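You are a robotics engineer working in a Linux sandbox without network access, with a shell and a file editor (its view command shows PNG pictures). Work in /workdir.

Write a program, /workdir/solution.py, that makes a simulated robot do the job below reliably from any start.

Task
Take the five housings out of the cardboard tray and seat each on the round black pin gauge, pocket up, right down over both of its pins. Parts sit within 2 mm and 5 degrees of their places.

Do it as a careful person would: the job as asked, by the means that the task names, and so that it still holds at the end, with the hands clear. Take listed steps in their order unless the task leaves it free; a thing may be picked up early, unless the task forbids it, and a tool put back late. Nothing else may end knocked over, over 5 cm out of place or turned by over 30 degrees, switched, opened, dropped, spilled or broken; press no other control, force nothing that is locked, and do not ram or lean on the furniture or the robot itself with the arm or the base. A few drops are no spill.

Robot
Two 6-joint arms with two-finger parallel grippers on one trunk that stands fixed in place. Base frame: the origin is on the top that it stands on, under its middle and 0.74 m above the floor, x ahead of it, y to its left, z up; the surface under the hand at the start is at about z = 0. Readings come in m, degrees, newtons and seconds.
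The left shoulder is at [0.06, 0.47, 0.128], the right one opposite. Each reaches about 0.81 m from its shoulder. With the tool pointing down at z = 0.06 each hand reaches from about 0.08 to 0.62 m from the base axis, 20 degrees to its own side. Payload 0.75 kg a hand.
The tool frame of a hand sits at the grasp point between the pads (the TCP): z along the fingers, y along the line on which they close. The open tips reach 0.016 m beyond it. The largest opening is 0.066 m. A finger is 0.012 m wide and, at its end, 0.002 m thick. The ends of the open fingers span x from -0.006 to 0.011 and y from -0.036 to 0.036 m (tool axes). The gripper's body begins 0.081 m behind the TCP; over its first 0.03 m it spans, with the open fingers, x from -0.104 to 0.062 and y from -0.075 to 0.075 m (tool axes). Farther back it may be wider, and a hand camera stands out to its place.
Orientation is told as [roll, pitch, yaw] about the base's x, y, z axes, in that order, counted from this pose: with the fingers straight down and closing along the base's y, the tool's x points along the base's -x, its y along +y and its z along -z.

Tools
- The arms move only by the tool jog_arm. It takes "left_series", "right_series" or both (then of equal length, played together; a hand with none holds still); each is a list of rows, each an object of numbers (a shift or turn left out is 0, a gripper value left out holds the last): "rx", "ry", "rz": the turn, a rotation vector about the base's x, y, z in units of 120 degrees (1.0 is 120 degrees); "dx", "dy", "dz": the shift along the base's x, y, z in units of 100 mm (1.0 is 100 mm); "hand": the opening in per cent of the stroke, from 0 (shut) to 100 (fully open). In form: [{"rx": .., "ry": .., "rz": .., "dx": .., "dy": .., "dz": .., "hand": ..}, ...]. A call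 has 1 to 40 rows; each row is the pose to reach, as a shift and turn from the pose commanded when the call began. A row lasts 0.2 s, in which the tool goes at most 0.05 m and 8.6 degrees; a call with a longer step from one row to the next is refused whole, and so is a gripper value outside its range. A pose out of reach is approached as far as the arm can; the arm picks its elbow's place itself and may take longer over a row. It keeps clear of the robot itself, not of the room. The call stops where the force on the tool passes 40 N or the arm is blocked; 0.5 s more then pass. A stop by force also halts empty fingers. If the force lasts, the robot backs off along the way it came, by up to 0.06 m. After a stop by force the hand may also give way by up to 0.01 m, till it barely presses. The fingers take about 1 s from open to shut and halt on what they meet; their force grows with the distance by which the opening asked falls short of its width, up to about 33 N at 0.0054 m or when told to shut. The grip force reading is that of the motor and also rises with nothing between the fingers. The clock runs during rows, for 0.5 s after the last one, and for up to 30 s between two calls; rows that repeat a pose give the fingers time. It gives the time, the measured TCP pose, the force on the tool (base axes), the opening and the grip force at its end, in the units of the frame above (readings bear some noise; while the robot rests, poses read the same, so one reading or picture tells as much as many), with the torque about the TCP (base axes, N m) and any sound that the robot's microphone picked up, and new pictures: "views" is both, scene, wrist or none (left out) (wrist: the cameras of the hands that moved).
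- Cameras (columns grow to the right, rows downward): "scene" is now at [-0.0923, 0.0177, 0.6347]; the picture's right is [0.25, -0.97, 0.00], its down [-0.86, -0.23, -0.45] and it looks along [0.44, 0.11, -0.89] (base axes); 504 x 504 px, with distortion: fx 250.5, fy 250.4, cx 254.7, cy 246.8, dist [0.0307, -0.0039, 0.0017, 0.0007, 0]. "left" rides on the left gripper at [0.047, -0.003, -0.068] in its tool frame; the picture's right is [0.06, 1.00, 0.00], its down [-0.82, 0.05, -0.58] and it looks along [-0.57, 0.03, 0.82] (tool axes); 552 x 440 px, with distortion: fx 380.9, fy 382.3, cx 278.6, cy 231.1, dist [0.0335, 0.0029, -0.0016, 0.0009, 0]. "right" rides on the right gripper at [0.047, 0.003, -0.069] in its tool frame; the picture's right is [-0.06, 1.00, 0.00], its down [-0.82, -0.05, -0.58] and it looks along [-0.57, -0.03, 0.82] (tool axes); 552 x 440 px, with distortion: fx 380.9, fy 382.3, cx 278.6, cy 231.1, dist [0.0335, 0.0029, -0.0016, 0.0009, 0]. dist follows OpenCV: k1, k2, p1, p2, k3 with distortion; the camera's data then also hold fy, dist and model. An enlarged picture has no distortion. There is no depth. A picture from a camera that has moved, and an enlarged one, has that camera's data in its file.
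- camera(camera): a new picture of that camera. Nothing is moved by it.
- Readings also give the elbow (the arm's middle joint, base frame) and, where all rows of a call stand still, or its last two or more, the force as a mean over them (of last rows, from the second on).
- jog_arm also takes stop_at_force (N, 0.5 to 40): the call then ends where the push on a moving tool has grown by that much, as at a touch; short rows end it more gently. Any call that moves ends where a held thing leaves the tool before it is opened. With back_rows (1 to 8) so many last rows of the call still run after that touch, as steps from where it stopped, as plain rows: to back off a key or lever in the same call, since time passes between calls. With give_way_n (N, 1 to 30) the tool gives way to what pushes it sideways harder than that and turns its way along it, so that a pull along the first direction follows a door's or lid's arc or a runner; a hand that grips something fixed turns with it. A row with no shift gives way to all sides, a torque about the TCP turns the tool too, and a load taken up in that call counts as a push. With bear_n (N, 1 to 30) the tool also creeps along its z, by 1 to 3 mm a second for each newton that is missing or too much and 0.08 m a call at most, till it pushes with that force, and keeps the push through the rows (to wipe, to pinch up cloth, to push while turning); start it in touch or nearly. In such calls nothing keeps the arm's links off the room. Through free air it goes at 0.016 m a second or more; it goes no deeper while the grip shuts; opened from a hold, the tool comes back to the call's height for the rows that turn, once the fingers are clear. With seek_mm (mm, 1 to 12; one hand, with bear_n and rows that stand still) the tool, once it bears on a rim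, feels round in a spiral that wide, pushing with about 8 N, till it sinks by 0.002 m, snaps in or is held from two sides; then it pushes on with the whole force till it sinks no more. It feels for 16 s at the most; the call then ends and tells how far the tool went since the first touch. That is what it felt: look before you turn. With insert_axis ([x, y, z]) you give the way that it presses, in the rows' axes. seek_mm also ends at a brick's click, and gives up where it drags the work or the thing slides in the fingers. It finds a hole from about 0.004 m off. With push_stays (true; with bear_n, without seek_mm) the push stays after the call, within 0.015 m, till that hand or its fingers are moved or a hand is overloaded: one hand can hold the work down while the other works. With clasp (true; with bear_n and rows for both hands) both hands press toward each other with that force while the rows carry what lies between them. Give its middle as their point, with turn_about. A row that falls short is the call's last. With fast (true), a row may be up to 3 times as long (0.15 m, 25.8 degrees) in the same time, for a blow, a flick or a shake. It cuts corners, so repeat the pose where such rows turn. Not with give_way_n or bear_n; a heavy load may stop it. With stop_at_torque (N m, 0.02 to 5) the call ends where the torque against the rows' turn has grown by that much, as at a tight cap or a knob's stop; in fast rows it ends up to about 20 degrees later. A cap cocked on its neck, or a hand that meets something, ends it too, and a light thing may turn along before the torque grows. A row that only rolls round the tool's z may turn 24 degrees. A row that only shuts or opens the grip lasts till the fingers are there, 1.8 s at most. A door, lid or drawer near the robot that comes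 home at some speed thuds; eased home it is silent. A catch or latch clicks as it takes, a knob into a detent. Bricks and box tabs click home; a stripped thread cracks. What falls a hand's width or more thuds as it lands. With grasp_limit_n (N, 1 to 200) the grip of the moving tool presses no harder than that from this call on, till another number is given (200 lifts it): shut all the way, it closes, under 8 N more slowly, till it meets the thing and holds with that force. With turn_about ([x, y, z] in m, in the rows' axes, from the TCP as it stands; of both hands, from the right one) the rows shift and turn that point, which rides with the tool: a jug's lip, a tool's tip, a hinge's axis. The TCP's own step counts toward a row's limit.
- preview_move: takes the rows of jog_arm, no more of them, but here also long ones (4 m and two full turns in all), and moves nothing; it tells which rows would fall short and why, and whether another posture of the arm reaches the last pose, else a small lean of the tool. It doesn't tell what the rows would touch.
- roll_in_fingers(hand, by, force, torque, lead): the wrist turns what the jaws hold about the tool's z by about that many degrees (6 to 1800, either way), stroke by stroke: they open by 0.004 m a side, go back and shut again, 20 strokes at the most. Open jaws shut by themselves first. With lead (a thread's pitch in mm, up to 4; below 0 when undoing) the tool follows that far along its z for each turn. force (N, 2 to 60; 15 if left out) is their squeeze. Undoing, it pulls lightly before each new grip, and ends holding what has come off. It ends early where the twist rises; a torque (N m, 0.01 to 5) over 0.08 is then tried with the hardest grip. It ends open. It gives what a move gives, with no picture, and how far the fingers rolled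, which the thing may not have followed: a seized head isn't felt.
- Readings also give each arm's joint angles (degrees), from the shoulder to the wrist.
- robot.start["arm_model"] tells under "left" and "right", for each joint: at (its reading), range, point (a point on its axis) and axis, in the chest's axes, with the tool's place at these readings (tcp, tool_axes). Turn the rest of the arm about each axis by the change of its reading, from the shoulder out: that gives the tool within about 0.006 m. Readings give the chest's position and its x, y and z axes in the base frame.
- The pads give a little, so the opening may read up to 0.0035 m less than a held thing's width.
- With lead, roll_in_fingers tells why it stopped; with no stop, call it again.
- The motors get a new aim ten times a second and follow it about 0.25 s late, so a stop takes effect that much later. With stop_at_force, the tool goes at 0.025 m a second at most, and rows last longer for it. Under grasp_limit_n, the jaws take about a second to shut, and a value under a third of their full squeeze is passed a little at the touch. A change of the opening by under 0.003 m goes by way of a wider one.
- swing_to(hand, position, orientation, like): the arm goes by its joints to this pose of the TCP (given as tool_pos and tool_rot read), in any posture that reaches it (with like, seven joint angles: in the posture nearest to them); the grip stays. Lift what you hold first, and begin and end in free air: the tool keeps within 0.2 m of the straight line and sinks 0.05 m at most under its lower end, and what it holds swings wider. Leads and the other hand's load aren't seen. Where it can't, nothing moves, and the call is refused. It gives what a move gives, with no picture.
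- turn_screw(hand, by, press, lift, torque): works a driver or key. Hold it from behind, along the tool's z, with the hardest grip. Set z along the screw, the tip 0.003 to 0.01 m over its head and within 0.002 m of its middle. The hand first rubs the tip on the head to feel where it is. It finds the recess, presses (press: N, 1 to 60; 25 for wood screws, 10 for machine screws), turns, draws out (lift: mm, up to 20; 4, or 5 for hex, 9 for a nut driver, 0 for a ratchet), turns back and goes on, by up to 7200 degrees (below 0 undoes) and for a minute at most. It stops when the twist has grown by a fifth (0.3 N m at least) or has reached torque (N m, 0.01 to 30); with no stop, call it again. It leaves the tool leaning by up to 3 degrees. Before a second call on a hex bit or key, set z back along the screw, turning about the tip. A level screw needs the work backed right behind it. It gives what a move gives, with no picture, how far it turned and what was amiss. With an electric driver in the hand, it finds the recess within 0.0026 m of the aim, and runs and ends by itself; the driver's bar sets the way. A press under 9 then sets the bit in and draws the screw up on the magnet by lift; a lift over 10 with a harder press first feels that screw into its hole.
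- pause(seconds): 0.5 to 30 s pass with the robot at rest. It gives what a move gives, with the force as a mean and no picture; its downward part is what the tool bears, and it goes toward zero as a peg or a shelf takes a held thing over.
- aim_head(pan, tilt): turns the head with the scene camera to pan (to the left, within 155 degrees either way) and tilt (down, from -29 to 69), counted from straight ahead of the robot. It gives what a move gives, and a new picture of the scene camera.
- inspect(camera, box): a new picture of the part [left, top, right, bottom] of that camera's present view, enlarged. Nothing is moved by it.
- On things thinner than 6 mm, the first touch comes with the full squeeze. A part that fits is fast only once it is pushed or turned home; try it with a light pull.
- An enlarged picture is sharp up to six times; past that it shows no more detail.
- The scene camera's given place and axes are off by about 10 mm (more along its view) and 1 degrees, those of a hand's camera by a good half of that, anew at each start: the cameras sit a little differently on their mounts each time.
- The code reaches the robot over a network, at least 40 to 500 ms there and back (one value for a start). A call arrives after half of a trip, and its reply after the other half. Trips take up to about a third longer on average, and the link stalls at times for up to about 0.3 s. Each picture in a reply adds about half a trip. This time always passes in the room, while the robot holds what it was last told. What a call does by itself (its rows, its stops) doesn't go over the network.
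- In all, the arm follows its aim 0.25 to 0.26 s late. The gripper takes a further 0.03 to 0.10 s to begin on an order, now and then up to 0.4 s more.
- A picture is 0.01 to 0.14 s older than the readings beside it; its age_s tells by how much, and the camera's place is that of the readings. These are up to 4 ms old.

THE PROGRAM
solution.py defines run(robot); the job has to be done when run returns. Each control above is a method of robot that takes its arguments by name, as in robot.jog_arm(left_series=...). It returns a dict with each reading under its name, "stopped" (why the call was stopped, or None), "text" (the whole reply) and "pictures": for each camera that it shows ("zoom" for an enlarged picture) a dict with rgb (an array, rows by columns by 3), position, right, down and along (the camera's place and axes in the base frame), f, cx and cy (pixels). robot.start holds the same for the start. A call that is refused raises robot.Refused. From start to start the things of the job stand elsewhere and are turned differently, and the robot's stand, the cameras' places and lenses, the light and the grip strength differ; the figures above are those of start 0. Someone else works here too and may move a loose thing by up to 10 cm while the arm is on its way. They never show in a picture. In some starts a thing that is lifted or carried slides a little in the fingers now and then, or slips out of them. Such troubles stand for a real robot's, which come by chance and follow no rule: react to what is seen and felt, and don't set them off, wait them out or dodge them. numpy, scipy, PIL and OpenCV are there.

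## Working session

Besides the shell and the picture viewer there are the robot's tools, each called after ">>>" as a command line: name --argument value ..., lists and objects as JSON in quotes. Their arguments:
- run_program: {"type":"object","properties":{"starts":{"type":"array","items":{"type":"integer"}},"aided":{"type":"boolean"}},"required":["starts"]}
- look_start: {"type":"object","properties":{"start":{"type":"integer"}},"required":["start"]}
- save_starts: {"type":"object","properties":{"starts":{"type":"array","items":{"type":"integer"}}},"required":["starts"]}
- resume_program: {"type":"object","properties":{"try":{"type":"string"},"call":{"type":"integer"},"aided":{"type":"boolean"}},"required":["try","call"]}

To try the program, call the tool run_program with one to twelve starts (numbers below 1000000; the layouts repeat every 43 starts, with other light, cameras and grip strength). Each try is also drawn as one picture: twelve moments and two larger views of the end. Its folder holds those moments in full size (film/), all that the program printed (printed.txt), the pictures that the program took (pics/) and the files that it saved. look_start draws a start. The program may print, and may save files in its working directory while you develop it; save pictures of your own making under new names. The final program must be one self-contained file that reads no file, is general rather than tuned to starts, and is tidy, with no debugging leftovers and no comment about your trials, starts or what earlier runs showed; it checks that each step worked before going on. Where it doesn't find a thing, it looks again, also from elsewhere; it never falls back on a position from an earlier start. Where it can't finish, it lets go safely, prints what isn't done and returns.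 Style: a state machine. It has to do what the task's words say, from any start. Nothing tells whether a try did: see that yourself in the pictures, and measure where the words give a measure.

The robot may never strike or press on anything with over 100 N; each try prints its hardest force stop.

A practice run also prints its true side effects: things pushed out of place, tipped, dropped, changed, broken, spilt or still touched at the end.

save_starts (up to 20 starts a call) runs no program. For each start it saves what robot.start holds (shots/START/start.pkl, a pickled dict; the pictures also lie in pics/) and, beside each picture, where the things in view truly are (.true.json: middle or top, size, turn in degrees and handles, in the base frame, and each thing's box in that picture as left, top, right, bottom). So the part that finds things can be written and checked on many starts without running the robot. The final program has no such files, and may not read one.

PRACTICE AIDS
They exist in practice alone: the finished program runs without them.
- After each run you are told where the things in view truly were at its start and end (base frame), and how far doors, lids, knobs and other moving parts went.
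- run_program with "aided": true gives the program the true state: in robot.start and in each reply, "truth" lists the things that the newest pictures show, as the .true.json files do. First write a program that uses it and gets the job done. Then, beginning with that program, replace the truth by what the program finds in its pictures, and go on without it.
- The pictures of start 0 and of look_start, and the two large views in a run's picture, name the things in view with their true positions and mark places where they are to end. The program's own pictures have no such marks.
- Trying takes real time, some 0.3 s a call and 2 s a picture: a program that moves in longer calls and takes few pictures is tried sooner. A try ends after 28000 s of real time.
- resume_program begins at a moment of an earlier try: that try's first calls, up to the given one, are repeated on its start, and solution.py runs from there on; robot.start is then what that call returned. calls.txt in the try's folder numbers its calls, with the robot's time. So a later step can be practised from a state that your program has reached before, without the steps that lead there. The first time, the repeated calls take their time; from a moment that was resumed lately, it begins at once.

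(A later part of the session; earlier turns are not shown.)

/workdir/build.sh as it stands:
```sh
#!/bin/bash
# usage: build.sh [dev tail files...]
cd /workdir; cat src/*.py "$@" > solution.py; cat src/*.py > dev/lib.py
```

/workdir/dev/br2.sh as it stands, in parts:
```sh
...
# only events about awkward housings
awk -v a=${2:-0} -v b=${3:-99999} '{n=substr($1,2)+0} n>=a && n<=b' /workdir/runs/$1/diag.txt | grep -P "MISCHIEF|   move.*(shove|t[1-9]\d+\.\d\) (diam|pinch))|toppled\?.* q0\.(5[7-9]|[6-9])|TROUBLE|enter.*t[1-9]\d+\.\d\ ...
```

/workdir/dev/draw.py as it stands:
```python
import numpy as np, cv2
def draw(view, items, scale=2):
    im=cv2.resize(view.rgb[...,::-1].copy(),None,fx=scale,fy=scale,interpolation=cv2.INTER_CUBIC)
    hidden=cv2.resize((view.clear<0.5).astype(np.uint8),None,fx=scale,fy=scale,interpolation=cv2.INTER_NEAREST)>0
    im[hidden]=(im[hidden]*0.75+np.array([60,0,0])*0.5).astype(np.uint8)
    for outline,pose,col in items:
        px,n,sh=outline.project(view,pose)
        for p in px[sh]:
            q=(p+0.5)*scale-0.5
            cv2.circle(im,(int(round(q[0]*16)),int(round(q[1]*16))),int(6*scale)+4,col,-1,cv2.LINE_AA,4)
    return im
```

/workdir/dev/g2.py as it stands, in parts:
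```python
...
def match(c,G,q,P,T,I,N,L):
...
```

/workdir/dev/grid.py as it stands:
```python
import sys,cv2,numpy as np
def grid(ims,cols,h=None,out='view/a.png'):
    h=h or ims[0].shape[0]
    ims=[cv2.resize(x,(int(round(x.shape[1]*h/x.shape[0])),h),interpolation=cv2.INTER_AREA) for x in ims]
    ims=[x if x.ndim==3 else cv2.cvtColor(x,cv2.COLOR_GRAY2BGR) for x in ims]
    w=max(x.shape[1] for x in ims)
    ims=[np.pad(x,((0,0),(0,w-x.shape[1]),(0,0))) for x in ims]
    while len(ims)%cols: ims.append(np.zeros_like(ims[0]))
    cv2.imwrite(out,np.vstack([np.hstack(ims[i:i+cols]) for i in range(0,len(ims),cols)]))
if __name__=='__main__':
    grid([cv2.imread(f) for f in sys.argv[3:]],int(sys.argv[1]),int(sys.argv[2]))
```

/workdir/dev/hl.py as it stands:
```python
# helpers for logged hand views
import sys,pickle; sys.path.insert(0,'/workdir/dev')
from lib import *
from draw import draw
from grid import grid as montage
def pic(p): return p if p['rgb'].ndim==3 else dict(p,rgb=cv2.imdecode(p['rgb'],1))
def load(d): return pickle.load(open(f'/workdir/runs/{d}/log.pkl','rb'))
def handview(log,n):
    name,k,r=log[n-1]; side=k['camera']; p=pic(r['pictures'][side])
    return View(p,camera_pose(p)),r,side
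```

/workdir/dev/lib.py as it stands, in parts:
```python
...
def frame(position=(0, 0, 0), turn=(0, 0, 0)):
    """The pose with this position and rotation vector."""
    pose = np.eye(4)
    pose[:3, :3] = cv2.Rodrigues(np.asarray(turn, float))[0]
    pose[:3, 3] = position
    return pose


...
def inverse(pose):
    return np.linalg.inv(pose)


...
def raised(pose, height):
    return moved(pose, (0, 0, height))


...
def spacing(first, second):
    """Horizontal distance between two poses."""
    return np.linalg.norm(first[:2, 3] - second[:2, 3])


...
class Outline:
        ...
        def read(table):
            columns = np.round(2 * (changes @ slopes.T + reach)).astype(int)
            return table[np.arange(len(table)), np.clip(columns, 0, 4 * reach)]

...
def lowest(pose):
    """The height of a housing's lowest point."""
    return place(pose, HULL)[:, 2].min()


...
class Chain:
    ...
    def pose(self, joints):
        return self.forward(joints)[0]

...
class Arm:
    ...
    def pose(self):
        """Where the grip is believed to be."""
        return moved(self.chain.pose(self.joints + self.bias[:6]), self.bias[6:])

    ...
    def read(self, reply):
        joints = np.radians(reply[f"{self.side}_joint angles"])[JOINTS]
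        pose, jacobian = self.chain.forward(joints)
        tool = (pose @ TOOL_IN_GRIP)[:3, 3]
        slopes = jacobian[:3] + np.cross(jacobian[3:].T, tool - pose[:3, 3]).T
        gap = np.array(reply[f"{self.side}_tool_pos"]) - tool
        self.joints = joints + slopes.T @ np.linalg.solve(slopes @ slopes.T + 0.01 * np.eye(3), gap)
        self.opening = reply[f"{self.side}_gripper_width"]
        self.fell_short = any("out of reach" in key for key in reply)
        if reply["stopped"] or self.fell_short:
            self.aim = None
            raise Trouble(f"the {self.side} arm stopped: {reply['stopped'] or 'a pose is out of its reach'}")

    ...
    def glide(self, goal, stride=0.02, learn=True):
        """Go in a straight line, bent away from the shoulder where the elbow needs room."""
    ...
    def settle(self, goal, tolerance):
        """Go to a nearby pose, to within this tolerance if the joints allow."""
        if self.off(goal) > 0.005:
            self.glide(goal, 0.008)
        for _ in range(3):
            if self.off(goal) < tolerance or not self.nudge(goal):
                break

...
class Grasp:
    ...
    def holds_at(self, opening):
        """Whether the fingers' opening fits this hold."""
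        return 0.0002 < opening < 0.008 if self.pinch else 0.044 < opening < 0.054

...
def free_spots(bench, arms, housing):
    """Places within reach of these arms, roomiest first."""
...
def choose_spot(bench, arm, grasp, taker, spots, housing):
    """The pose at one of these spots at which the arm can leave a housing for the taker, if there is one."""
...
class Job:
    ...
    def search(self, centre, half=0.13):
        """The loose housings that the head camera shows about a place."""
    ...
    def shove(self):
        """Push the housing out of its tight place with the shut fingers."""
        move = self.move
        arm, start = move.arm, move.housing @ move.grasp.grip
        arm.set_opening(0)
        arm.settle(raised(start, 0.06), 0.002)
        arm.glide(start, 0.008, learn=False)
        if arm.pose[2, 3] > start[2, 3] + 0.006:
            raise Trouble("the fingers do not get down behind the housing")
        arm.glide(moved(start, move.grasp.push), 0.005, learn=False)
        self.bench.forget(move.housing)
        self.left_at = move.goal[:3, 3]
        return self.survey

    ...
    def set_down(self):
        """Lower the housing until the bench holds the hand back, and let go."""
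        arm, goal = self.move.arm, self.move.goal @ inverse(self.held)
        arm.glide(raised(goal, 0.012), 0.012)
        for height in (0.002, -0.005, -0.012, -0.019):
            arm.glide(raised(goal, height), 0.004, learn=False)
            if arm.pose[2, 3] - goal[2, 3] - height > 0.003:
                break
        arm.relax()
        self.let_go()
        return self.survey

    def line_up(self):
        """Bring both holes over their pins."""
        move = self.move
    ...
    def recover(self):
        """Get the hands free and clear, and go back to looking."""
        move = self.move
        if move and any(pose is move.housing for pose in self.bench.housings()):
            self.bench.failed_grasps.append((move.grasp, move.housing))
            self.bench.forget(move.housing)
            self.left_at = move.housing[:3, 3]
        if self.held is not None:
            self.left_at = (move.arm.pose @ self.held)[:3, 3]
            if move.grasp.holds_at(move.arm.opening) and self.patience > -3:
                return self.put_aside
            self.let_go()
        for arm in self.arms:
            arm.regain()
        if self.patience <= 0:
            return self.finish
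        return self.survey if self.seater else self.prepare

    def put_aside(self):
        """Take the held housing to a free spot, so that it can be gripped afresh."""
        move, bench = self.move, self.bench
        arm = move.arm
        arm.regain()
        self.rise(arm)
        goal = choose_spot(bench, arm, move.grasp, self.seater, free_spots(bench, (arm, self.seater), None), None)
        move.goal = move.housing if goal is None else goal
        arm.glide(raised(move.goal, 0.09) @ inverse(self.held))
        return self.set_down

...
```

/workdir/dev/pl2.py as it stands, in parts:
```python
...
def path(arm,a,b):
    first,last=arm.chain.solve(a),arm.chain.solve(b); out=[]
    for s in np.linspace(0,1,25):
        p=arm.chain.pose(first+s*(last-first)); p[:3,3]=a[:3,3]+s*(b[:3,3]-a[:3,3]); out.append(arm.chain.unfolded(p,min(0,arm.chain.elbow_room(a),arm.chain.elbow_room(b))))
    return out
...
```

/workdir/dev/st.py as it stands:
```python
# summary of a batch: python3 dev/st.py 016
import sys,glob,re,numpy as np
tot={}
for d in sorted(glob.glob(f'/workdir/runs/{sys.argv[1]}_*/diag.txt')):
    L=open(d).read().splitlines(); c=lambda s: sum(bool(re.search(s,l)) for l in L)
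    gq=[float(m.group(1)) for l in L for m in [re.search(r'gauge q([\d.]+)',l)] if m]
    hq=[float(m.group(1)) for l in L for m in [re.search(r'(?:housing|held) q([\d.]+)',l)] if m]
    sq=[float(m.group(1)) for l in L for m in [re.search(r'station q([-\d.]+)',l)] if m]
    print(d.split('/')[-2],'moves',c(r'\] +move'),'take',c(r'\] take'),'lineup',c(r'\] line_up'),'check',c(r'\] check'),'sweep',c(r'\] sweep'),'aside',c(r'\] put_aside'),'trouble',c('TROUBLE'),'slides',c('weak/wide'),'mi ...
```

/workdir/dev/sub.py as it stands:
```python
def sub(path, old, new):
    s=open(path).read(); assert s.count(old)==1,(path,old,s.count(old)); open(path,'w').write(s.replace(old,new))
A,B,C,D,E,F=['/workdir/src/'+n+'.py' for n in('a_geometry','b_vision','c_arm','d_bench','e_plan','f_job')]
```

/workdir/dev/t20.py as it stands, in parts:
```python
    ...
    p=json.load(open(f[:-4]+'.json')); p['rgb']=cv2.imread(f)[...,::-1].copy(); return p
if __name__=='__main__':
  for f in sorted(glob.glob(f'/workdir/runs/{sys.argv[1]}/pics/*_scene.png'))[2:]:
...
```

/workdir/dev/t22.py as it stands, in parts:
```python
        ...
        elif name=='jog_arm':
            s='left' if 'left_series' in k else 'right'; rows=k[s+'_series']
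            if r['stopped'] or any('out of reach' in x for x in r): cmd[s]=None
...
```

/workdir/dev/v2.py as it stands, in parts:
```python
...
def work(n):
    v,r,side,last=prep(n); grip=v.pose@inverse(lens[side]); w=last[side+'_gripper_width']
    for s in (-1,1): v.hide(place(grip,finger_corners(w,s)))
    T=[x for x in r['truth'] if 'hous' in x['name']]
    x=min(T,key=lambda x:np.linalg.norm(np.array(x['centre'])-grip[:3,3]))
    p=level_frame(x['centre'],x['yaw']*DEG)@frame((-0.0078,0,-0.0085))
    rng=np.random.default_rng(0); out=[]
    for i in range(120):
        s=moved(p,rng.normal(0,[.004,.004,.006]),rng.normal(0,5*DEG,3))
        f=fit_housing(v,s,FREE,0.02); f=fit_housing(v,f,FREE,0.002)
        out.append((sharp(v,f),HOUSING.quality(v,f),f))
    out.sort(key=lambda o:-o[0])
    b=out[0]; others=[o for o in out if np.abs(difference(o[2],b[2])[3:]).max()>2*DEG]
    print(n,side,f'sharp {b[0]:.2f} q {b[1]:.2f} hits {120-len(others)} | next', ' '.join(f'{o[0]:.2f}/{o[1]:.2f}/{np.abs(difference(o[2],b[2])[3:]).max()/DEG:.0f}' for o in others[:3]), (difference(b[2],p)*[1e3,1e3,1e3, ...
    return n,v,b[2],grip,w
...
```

```bash
cd /workdir; head -62 runs/029_start228/diag.txt | cut -c1-190 | sed 's/| truth.*//' ; python3 dev/st.py 029
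```

```text
[0] prepare 
[6] locate_gauge t=9
[9] meet_gauge t=12
[12]     gauge-wide [0.07, 0.17]
[12]     gauge q0.92 off [10.4,-23.2,2.4,-1.9,-2.0,3.5]  F [0.3,0.1,0.1]
[12] survey t=20
[16]    loose (320.2,221.9,3.0 y-73.1 t0.0) (338.0,86.9,3.0 y-40.3 t0.0) (243.1,302.8,3.0 y116.8 t0.0) (218.3,100.0,3.0 y-111.1 t0.0) (230.9,-21.0,3.0 y96.5 t0.0) strays placed []
[16] choose t=26
[16]    move right (230.9,-21.0,3.0 y96.5 t0.0) pinch 288 0 merit 7.9 -> (140.0,-260.0,0.0 y75.0 t0.0) None
[16] approach t=26
[18]     found ['(230.8,-19.9,2.5 y96.3 t1.7) q0.85']
[18]     housing q0.85 off [-0.2,1.1,-0.5,-0.7,-1.5,-0.2] grip-goal [7.5,-14.5,101.9,0.6,1.4,0.1] F [-4.3,-9.6,-4.7]
[18] take t=40
[21]     housing q0.87 off [0.9,-0.2,-1.0,0.2,-0.3,-0.5] grip-goal [-0.4,-1.0,60.4,-0.1,0.3,0.3] F [-3.9,-9.0,-4.1]
[23]     housing q0.83 off [1.4,-0.4,-0.4,-0.5,1.1,0.3] grip-goal [-2.1,-0.2,21.9,0.4,-1.3,-0.5] F [-2.6,-5.7,-2.8]
[26]     housing q0.81 off [0.4,-0.4,-0.1,-0.6,0.9,0.7] grip-goal [-0.1,0.5,-0.1,0.8,-0.7,-0.8] F [-0.6,-2.2,-1.5]
[28]     held q0.88 CHANGE [-1.9,-0.7,0.7,1.5,-4.0,2.1] vs plan [-1.0,-0.3,0.5,0.5,-3.6,1.4] w 0.0041 z 2.3
[28] carry t=58
[30]     held q0.86 CHANGE [0.9,-0.5,0.2,1.4,2.0,0.3] vs plan [-0.2,-0.8,0.7,2.0,-1.6,1.7] w 0.004 z 78.2
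[32]     held q0.83 CHANGE [-0.1,0.2,0.6,-1.3,-0.1,-0.3] vs plan [-0.3,-0.6,1.3,0.7,-1.6,1.4] w 0.004 z 75.0
[32] set_down t=68
[36] STOPPED stopped in row 6 (right hand): the force on the tool passed its limit at 50 N (the readings are from after the stop); the commanded pose is now the measured one
[36] TROUBLE set_down Trouble('the right arm stopped: stopped in row 6 (right hand): the force on the tool passed its limit at 50 N (the readings are from after the stop); the commanded pose
[36] recover t=79
[36] put_aside t=79
[40] set_down t=90
[44] STOPPED stopped in row 5 (right hand): the force on the tool passed its limit at 47 N (the readings are from after the stop); the commanded pose is now the measured one
[44] TROUBLE set_down Trouble('the right arm stopped: stopped in row 5 (right hand): the force on the tool passed its limit at 47 N (the readings are from after the stop); the commanded pose
[44] recover t=100
[44] put_aside t=100
[48] set_down t=110
[52] STOPPED stopped in row 6 (right hand): the force on the tool passed its limit at 40 N (the readings are from after the stop); the commanded pose is now the measured one
[52] TROUBLE set_down Trouble('the right arm stopped: stopped in row 6 (right hand): the force on the tool passed its limit at 40 N (the readings are from after the stop); the commanded pose
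[52] recover t=120
[52] put_aside t=120
[56] set_down t=131
[60] STOPPED stopped in row 5 (right hand): the force on the tool passed its limit at 50 N (the readings are from after the stop); the commanded pose is now the measured one
[60] TROUBLE set_down Trouble('the right arm stopped: stopped in row 5 (right hand): the force on the tool passed its limit at 50 N (the readings are from after the stop); the commanded pose
[60] recover t=141
[60] put_aside t=141
[64] set_down t=152
[68] STOPPED stopped in row 6 (right hand): the force on the tool passed its limit at 54 N (the readings are from after the stop); the commanded pose is now the measured one
[68] TROUBLE set_down Trouble('the right arm stopped: stopped in row 6 (right hand): the force on the tool passed its limit at 54 N (the readings are from after the stop); the commanded pose
[68] recover t=162
[68] put_aside t=162
[72] set_down t=172
[76] STOPPED stopped in row 5 (right hand): the force on the tool passed its limit at 54 N (the readings are from after the stop); the commanded pose is now the measured one
[76] TROUBLE set_down Trouble('the right arm stopped: stopped in row 5 (right hand): the force on the tool passed its limit at 54 N (the readings are from after the stop); the commanded pose
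[76] recover t=182
[76] put_aside t=182
[80] set_down t=193
[84] STOPPED stopped in row 5 (right hand): the force on the tool passed its limit at 57 N (the readings are from after the stop); the commanded pose is now the measured one
[84] TROUBLE set_down Trouble('the right arm stopped: stopped in row 5 (right hand): the force on the tool passed its limit at 57 N (the readings are from after the stop); the commanded pose
[84] recover t=203
[84] put_aside t=203
[88] set_down t=213
[92] STOPPED stopped in row 5 (right hand): the force on the tool passed its limit at 52 N (the readings are from after the stop); the commanded pose is now the measured one
[92] TROUBLE set_down Trouble('the right arm stopped: stopped in row 5 (right hand): the force on the tool passed its limit at 52 N (the readings are from after the stop); the commanded pose
[92] recover t=223
[92] put_aside t=223
[96] set_down t=234
[100] STOPPED stopped in row 5 (right hand): the force on the tool passed its limit at 48 N (the readings are from after the stop); the commanded pose is now the measured one
029_start227 moves 9 take 9 lineup 5 check 5 sweep 0 aside 0 trouble 0 slides 0 minq g 0.65 h 0.78 st 0.85 END cpu 105 patience 81 placed 5 t 682.1
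029_start228 moves 1 take 1 lineup 0 check 0 sweep 0 aside 91 trouble 92 slides 0 minq g 0.92 h 0.81 st 0 END cpu 257 patience -3 placed 0 t 1984.7
029_start251 moves 11 take 10 lineup 5 check 5 sweep 0 aside 0 trouble 0 slides 0 minq g 0.67 h 0.75 st 0.85 END cpu 113 patience 79 placed 5 t 782.9
029_start252 moves 14 take 13 lineup 5 check 5 sweep 0 aside 0 trouble 3 slides 1 minq g 0.68 h 0.78 st 0.84 END cpu 132 patience 73 placed 5 t 920.1
029_start253 moves 13 take 12 lineup 5 check 5 sweep 0 aside 0 trouble 3 slides 1 minq g 0.66 h 0.74 st 0.83 END cpu 123 patience 74 placed 5 t 832.9
029_start254 moves 13 take 11 lineup 5 check 5 sweep 0 aside 0 trouble 1 slides 0 minq g 0.64 h 0.76 st 0.84 END cpu 125 patience 76 placed 5 t 800.9
029_start255 moves 15 take 13 lineup 5 check 5 sweep 0 aside 0 trouble 3 slides 1 minq g 0.66 h 0.74 st 0.85 END cpu 138 patience 72 placed 5 t 892.0
029_start256 moves 14 take 10 lineup 5 check 5 sweep 0 aside 0 trouble 0 slides 0 minq g 0.65 h 0.79 st 0.84 END cpu 115 patience 76 placed 5 t 873.0
029_start257 moves 12 take 11 lineup 5 check 5 sweep 0 aside 0 trouble 1 slides 2 minq g 0.77 h 0.72 st 0.86 END cpu 122 patience 77 placed 5 t 751.6
029_start259 moves 11 take 11 lineup 5 check 5 sweep 0 aside 0 trouble 2 slides 1 minq g 0.63 h 0.72 st 0.77 END cpu 107 patience 77 placed 5 t 746.7
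029_start285 moves 13 take 11 lineup 5 check 5 sweep 0 aside 0 trouble 1 slides 1 minq g 0.64 h 0.78 st 0.85 END cpu 127 patience 76 placed 5 t 706.9
029_start293 moves 15 take 11 lineup 5 check 5 sweep 0 aside 0 trouble 1 slides 0 minq g 0.63 h 0.68 st 0.84 END cpu 132 patience 74 placed 5 t 954.0
```

```bash
cd /workdir/dev && cat > t23.py <<'E'
# z and force through set_down / lower
from hl import *
import glob,re
def spans(d,state):
    L=[(int(m.group(1)),m.group(2)) for l in open(d+'/diag.txt') for m in [re.match(r'\[(\d+)\] ([a-z_]+) t=',l)] if m]
    return [(a[0],b[0]) for a,b in zip(L,L[1:]) if a[1]==state]
if __name__=='__main__':
  state=sys.argv[1]
  for pat in sys.argv[2:]:
    out=[]
    for d in sorted(glob.glob(f'/workdir/runs/{pat}*')):
        st,log=pickle.load(open(d+'/log.pkl','rb'))
        for a,b in spans(d,state)[:6]:
            seq=[(('left' if 'left_series' in k else 'right'),r) for n,k,r in log[a:b] if n=='jog_arm']
            if not seq: continue
            s=seq[0][0]; p=seq[0][1][s+'_tool_pos']; reach=np.hypot(p[0]-0.06,abs(p[1])-0.47)
            out.append((reach,d[-3:],a,' '.join(f"{r[s+'_tool_pos'][2]*1e3:.1f}/{r[s+'_contact_force'][2]:.0f}" for _,r in seq)))
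    out.sort()
    print(pat,len(out))
    for o in out[:7]+out[7::max(1,len(out)//7)]: print(f'  {o[0]:.2f}',*o[1:])
E
python3 t23.py set_down 029 024; python3 t23.py lower 029
```

```text
029 58
  0.23 228 64 35.1/-2 25.6/-1 20.0/1 19.8/2
  0.23 228 56 34.8/-1 25.8/1 19.9/-1 19.8/2
  0.23 228 48 36.7/0 26.1/-2 19.9/2 19.6/0
  0.23 228 72 36.0/-0 24.7/-3 19.7/9 19.7/3
  0.23 228 32 36.4/1 25.6/-3 21.0/8 19.7/4
  0.23 228 40 35.2/-3 26.1/-0 19.7/8 19.6/2
  0.25 257 32 35.2/1 24.8/-0 22.3/15 22.2/3 22.4/-1
  0.26 256 36 33.4/-2 23.1/-2 21.0/14 21.2/-1 21.4/0
  0.44 255 387 33.8/-4 24.3/-3 20.3/4 18.3/0 18.4/-1 18.4/-1
  0.46 227 78 32.3/-2 23.2/-2 22.2/5 22.3/-2 22.2/0
  0.47 227 300 33.1/-2 24.7/-4 23.7/3 23.8/-3 24.0/-1
  0.48 252 40 33.0/-1 22.9/-1 19.8/5 19.9/-1 20.0/-1
  0.49 293 71 37.3/-4 27.2/-2 26.7/6 26.7/2 26.8/0
  0.50 253 308 38.3/-2 29.0/-3 26.3/4 26.4/1 26.5/-1
024 53
  0.26 108 37 34.4/-2 24.1/-2 20.2/10 20.4/-3 20.6/0
  0.32 107 36 35.9/-0 23.3/-2 21.9/9 21.9/1 21.9/-0
  0.40 109 283 26.2/-1 22.2/0 15.9/4 15.5/3 15.5/1 15.5/-0
  0.40 109 106 31.6/-1 21.1/-1 16.3/4 15.1/12 15.2/-2 15.5/-1
  0.42 105 33 37.5/-2 26.8/-2 23.7/2 23.8/-1 24.0/-3
  0.44 105 180 30.5/-2 22.5/-2 22.0/4 22.0/-3 22.1/-3
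  0.44 105 327 32.5/-1 22.3/-0 21.8/1 22.0/-1 22.1/-0
  0.45 104 92 29.5/-3 19.7/-2 18.6/5 18.6/1 18.6/0
  0.46 103 75 29.6/-0 22.4/-1 19.3/4 19.4/-3 19.6/0
  0.47 106 410 31.3/-1 22.4/2 22.5/9 22.6/1 22.5/1
  0.47 101 192 30.2/-1 21.4/-1 19.0/0 19.0/-2 19.0/0
  0.48 101 119 33.8/-1 24.6/-0 21.1/1 21.1/-1 21.2/-0
  0.49 102 151 39.7/-0 27.4/-2 27.1/8 27.1/6 27.1/-1
  0.51 107 181 34.2/1 23.4/0 20.8/4 20.8/-1 21.2/-1
029 55
  0.20 259 51 49.4/-2 44.2/-3 38.5/14
  0.23 251 70 49.7/-2 45.5/-0 40.1/4
  0.23 256 73 48.8/1 44.0/-1 39.1/10
  0.24 253 80 52.3/-1 47.5/-1 42.4/8
  0.25 259 149 45.2/-3 39.8/-2 36.2/9
  0.26 251 156 48.6/0 44.8/-3 39.3/4
  0.26 256 149 48.3/-2 43.9/-1 38.9/7
  0.26 259 230 46.7/-2 40.8/-2 37.1/4
  0.30 254 66 48.0/-1 42.0/-1 37.7/3
  0.33 252 76 48.0/-0 43.1/-0 37.7/1
  0.34 293 175 48.9/-1 42.7/-2 39.2/2
  0.35 254 217 47.1/-2 43.0/2 38.1/1
  0.41 285 293 48.6/3 41.1/-2 38.4/1
  0.42 227 332 49.9/-1 44.8/-0 40.2/1
```

```bash
cd /workdir && python3 - <<'E'
import sys; sys.path.insert(0,'dev')
from sub import *
sub(F,'''        """Lower the housing until the bench holds the hand back, and let go."""
        arm, goal = self.move.arm, self.move.goal @ inverse(self.held)
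        arm.glide(raised(goal, 0.012), 0.012)
        for height in (0.002, -0.005, -0.012, -0.019):
            arm.glide(raised(goal, height), 0.004, learn=False)
            if arm.pose[2, 3] - goal[2, 3] - height > 0.003:
                break
''','''        """Lower the housing until the bench holds the hand back, and let go.

        The steps are the shorter the more the arm is folded, since it is then the stiffer.
        """
        arm, goal = self.move.arm, self.move.goal @ inverse(self.held)
        step = 0.01 * spacing(goal, frame(arm.chain.shoulder))
        arm.glide(raised(goal, 0.007), 0.008, learn=False)
        for height in np.arange(0.007 - step, -0.02, -step):
            before = arm.pose[2, 3]
            arm.glide(raised(goal, height), 0.004, learn=False)
            if before - arm.pose[2, 3] < 0.5 * step:
                break
''')
sub(F,'''            self.left_at = (move.arm.pose @ self.held)[:3, 3]
            if move.grasp.holds_at(move.arm.opening) and self.patience > -3:
                return self.put_aside
''','''            aloft = lowest(move.arm.pose @ self.held) > 0.01
            if aloft and move.grasp.holds_at(move.arm.opening) and self.patience > -3:
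                return self.put_aside
''')
sub(F,'''        """Take the held housing to a free spot, so that it can be gripped afresh."""''','''        """Take the held housing to another free spot, so that it can be gripped afresh."""''')
sub(F,'''        goal = choose_spot(bench, arm, move.grasp, self.seater, free_spots(bench, (arm, self.seater), None), None)
''','''        spots = [spot for spot in free_spots(bench, (arm, self.seater), None) if spacing(frame(spot), move.goal) > 0.05]
        goal = choose_spot(bench, arm, move.grasp, self.seater, spots, None)
''')
sub(F,'''arm.glide(start, 0.008, learn=False)''','''arm.glide(start, 0.004, learn=False)''')
sub(C,'''            self.glide(goal, 0.008)
''','''            self.glide(goal, 0.005)
''')
E
sed -n '/def recover/,/def finish/p' src/f_job.py; sed -n '/def let_go/,/# ----/p' src/f_job.py; ./build.sh dev/tail_dev.py; awk 'length($0)>120{print NR": "$0}' dev/lib.py
```

```text
    def recover(self):
        """Get the hands free and clear, and go back to looking."""
        move = self.move
        if move and any(pose is move.housing for pose in self.bench.housings()):
            self.bench.failed_grasps.append((move.grasp, move.housing))
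            self.bench.forget(move.housing)
            self.left_at = move.housing[:3, 3]
        if self.held is not None:
            aloft = lowest(move.arm.pose @ self.held) > 0.01
            if aloft and move.grasp.holds_at(move.arm.opening) and self.patience > -3:
                return self.put_aside
            self.let_go()
        for arm in self.arms:
            arm.regain()
        if self.patience <= 0:
            return self.finish
        return self.survey if self.seater else self.prepare

    def put_aside(self):
        """Take the held housing to another free spot, so that it can be gripped afresh."""
        move, bench = self.move, self.bench
        arm = move.arm
        arm.regain()
        self.rise(arm)
        spots = [spot for spot in free_spots(bench, (arm, self.seater), None) if spacing(frame(spot), move.goal) > 0.05]
        goal = choose_spot(bench, arm, move.grasp, self.seater, spots, None)
        move.goal = move.housing if goal is None else goal
        arm.glide(raised(move.goal, 0.09) @ inverse(self.held))
        return self.set_down

    def finish(self):
    def let_go(self):
        arm = self.move.arm
        arm.set_opening(self.move.grasp.opening)
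        self.left_at, self.held = (arm.pose @ self.held)[:3, 3], None

    # ---- looking
```

```bash
cd /workdir && python3 - <<'E'
import glob,re,numpy as np
R=[];T=[]
for d in sorted(glob.glob('runs/0[12][0-9]_*/diag.txt')):
    L=open(d).read().splitlines()
    i=[k for k,l in enumerate(L) if '] meet_gauge' in l]
    if not i: continue
    if len(i)>1: print('retry',d,len(i))
    for l in L[i[0]:i[0]+4]:
        m=re.search(r'gauge q([\d.]+) off (\[[^]]*\])',l)
        if m: R.append([float(m.group(1))]+eval(m.group(2))); T.append(d.split('/')[1]); break
R=np.array(R); _,u=np.unique([t.split('start')[1] for t in T],return_index=True); R=R[u]; T=[T[k] for k in u]
print(len(R),'q min',R[:,0].min()); print('mean',R[:,1:].mean(0).round(1)); print('sd',R[:,1:].std(0).round(1)); print('max',np.abs(R[:,1:]).max(0))
for k in np.argsort(-np.abs(R[:,1:3]).max(1))[:6]: print(T[k],R[k])
E
grep -h TROUBLE runs/01[5-9]*/diag.txt runs/02*/diag.txt | sed 's/^\[[0-9]*\] //; s/| truth.*//; s/row [0-9]*//; s/at [0-9]* N//; s/right/X/g; s/left/X/g' | cut -c1-130 | sort | uniq -c | sort -rn
```

```text
92 q min 0.7
mean [ 3.7 -2.2  1.4  0.  -0.3 -0.9]
sd [8.6 8.4 1.9 1.8 1.7 2.6]
max [30.7 29.2  5.5  5.1  4.7  7. ]
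025_start93 [  0.85  30.7  -26.6   -2.2   -5.1   -3.3   -0.8 ]
016_start50 [  0.89  16.2  -29.2   -2.2   -5.1   -2.8   -0.9 ]
029_start228 [  0.92  10.4  -23.2    2.4   -1.9   -2.     3.5 ]
024_start100 [  0.87 -21.4    8.1    5.3    4.     2.6   -6.3 ]
023_start91 [  0.9   4.  -18.7   1.2  -1.1  -1.3  -0.2]
015_start1 [ 0.93 18.2  -2.3   0.5   1.3  -3.1  -4.7 ]
     92 TROUBLE set_down Trouble('the X arm stopped: stopped in  (X hand): the force on the tool passed its limit  (the readings are from 
     87 TROUBLE survey Refused(' steps farther than a row can; nothing moved') 
     76 TROUBLE carry Trouble('the X arm stopped: stopped in  (X hand): the held thing X the tool; the commanded pose is now the measured 
     68 TROUBLE approach Trouble('the housing is not where it was') 
     60 TROUBLE carry Trouble('dropped') 
     40 TROUBLE take Trouble('the housing is no longer where it was') 
     30 TROUBLE choose Trouble('no housing can be reached') 
     12 TROUBLE finish Refused(' steps farther than a row can; nothing moved') 
     12 TROUBLE approach Trouble('the X arm stopped: stopped in  (X hand): the arm was blocked; the commanded pose is now the measured one
     12 TROUBLE approach Trouble('the X arm stopped: stopped in  (X hand): the arm was blocked (upper arm on something outside); the comma
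      6 TROUBLE sweep Trouble('a housing is missing') 
      5 TROUBLE approach Trouble('the housing has been moved') 
      4 TROUBLE take Trouble('the fingers do not get down around the housing') 
      2 TROUBLE lower Trouble('the hand camera does not show the gauge') 
      1 TROUBLE take Trouble('the housing does not show in the fingers') 
      1 TROUBLE take Trouble('the X arm stopped: a pose is out of its reach') 
      1 TROUBLE sweep Trouble('the X arm stopped: stopped in  (X hand): the arm was blocked; the commanded pose is now the measured one') 
      1 TROUBLE lower Trouble('the housing does not go down over the pins') 
      1 TROUBLE line_up Trouble('the hand camera does not show the gauge') 
      1 TROUBLE carry Trouble('the housing does not show in the fingers') 
      1 TROUBLE carry Trouble('the hand camera does not show the gauge') 
      1 TROUBLE approach Trouble('the X arm stopped: a pose is out of its reach') 
      1 TROUBLE approach Refused(' steps farther than a row can; nothing moved') 
```

```bash
cd /workdir && cat build.sh && wc -l src/*.py && ls dev | head -100
```

```text
#!/bin/bash
# usage: build.sh [dev tail files...]
cd /workdir; cat src/*.py "$@" > solution.py; cat src/*.py > dev/lib.py
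  128 src/a_geometry.py
  610 src/b_vision.py
  269 src/c_arm.py
  184 src/d_bench.py
  200 src/e_plan.py
  503 src/f_job.py
 1894 total
b1.py
br.sh
br2.sh
common.py
draw.py
e1.py
e2.py
e3.py
e4.py
edge.pkl
edge_fit.pkl
f1.py
f2.py
fi.py
final_f0c09d7f.py
g1.pkl
g1.py
g2.py
g3.pkl
g3.py
g4.py
g5.py
gauges.pkl
grid.py
gv.pkl
h1.pkl
h1.py
h2.pkl
h2.py
hl.py
hv.pkl
kin.py
lag.npy
lib.py
lib_before.py
mont.py
p1.py
pl.py
pl2.py
plot.py
ref14.pkl
s1.py
s2.py
st.py
stat.py
sub.py
t1.py
t10.py
t11.py
t12.py
t13.py
t14.py
t15.py
t16.py
t17.py
t18.py
t19.py
t2.py
t20.py
t21.py
t22.py
t23.py
t3.py
t4.pkl
t4.py
t5.py
t6.py
t7.py
t8.py
t9.py
tail_ctl.py
tail_dev.py
tail_drop.py
tail_drop2.py
tail_perch.py
tail_pole.py
tail_resume.py
tail_survey.py
tail_topple.py
top.py
v1.py
v2.py
v3.py
v4.py
v5.py
v6.py
w1.py
w2.py
which.py
```

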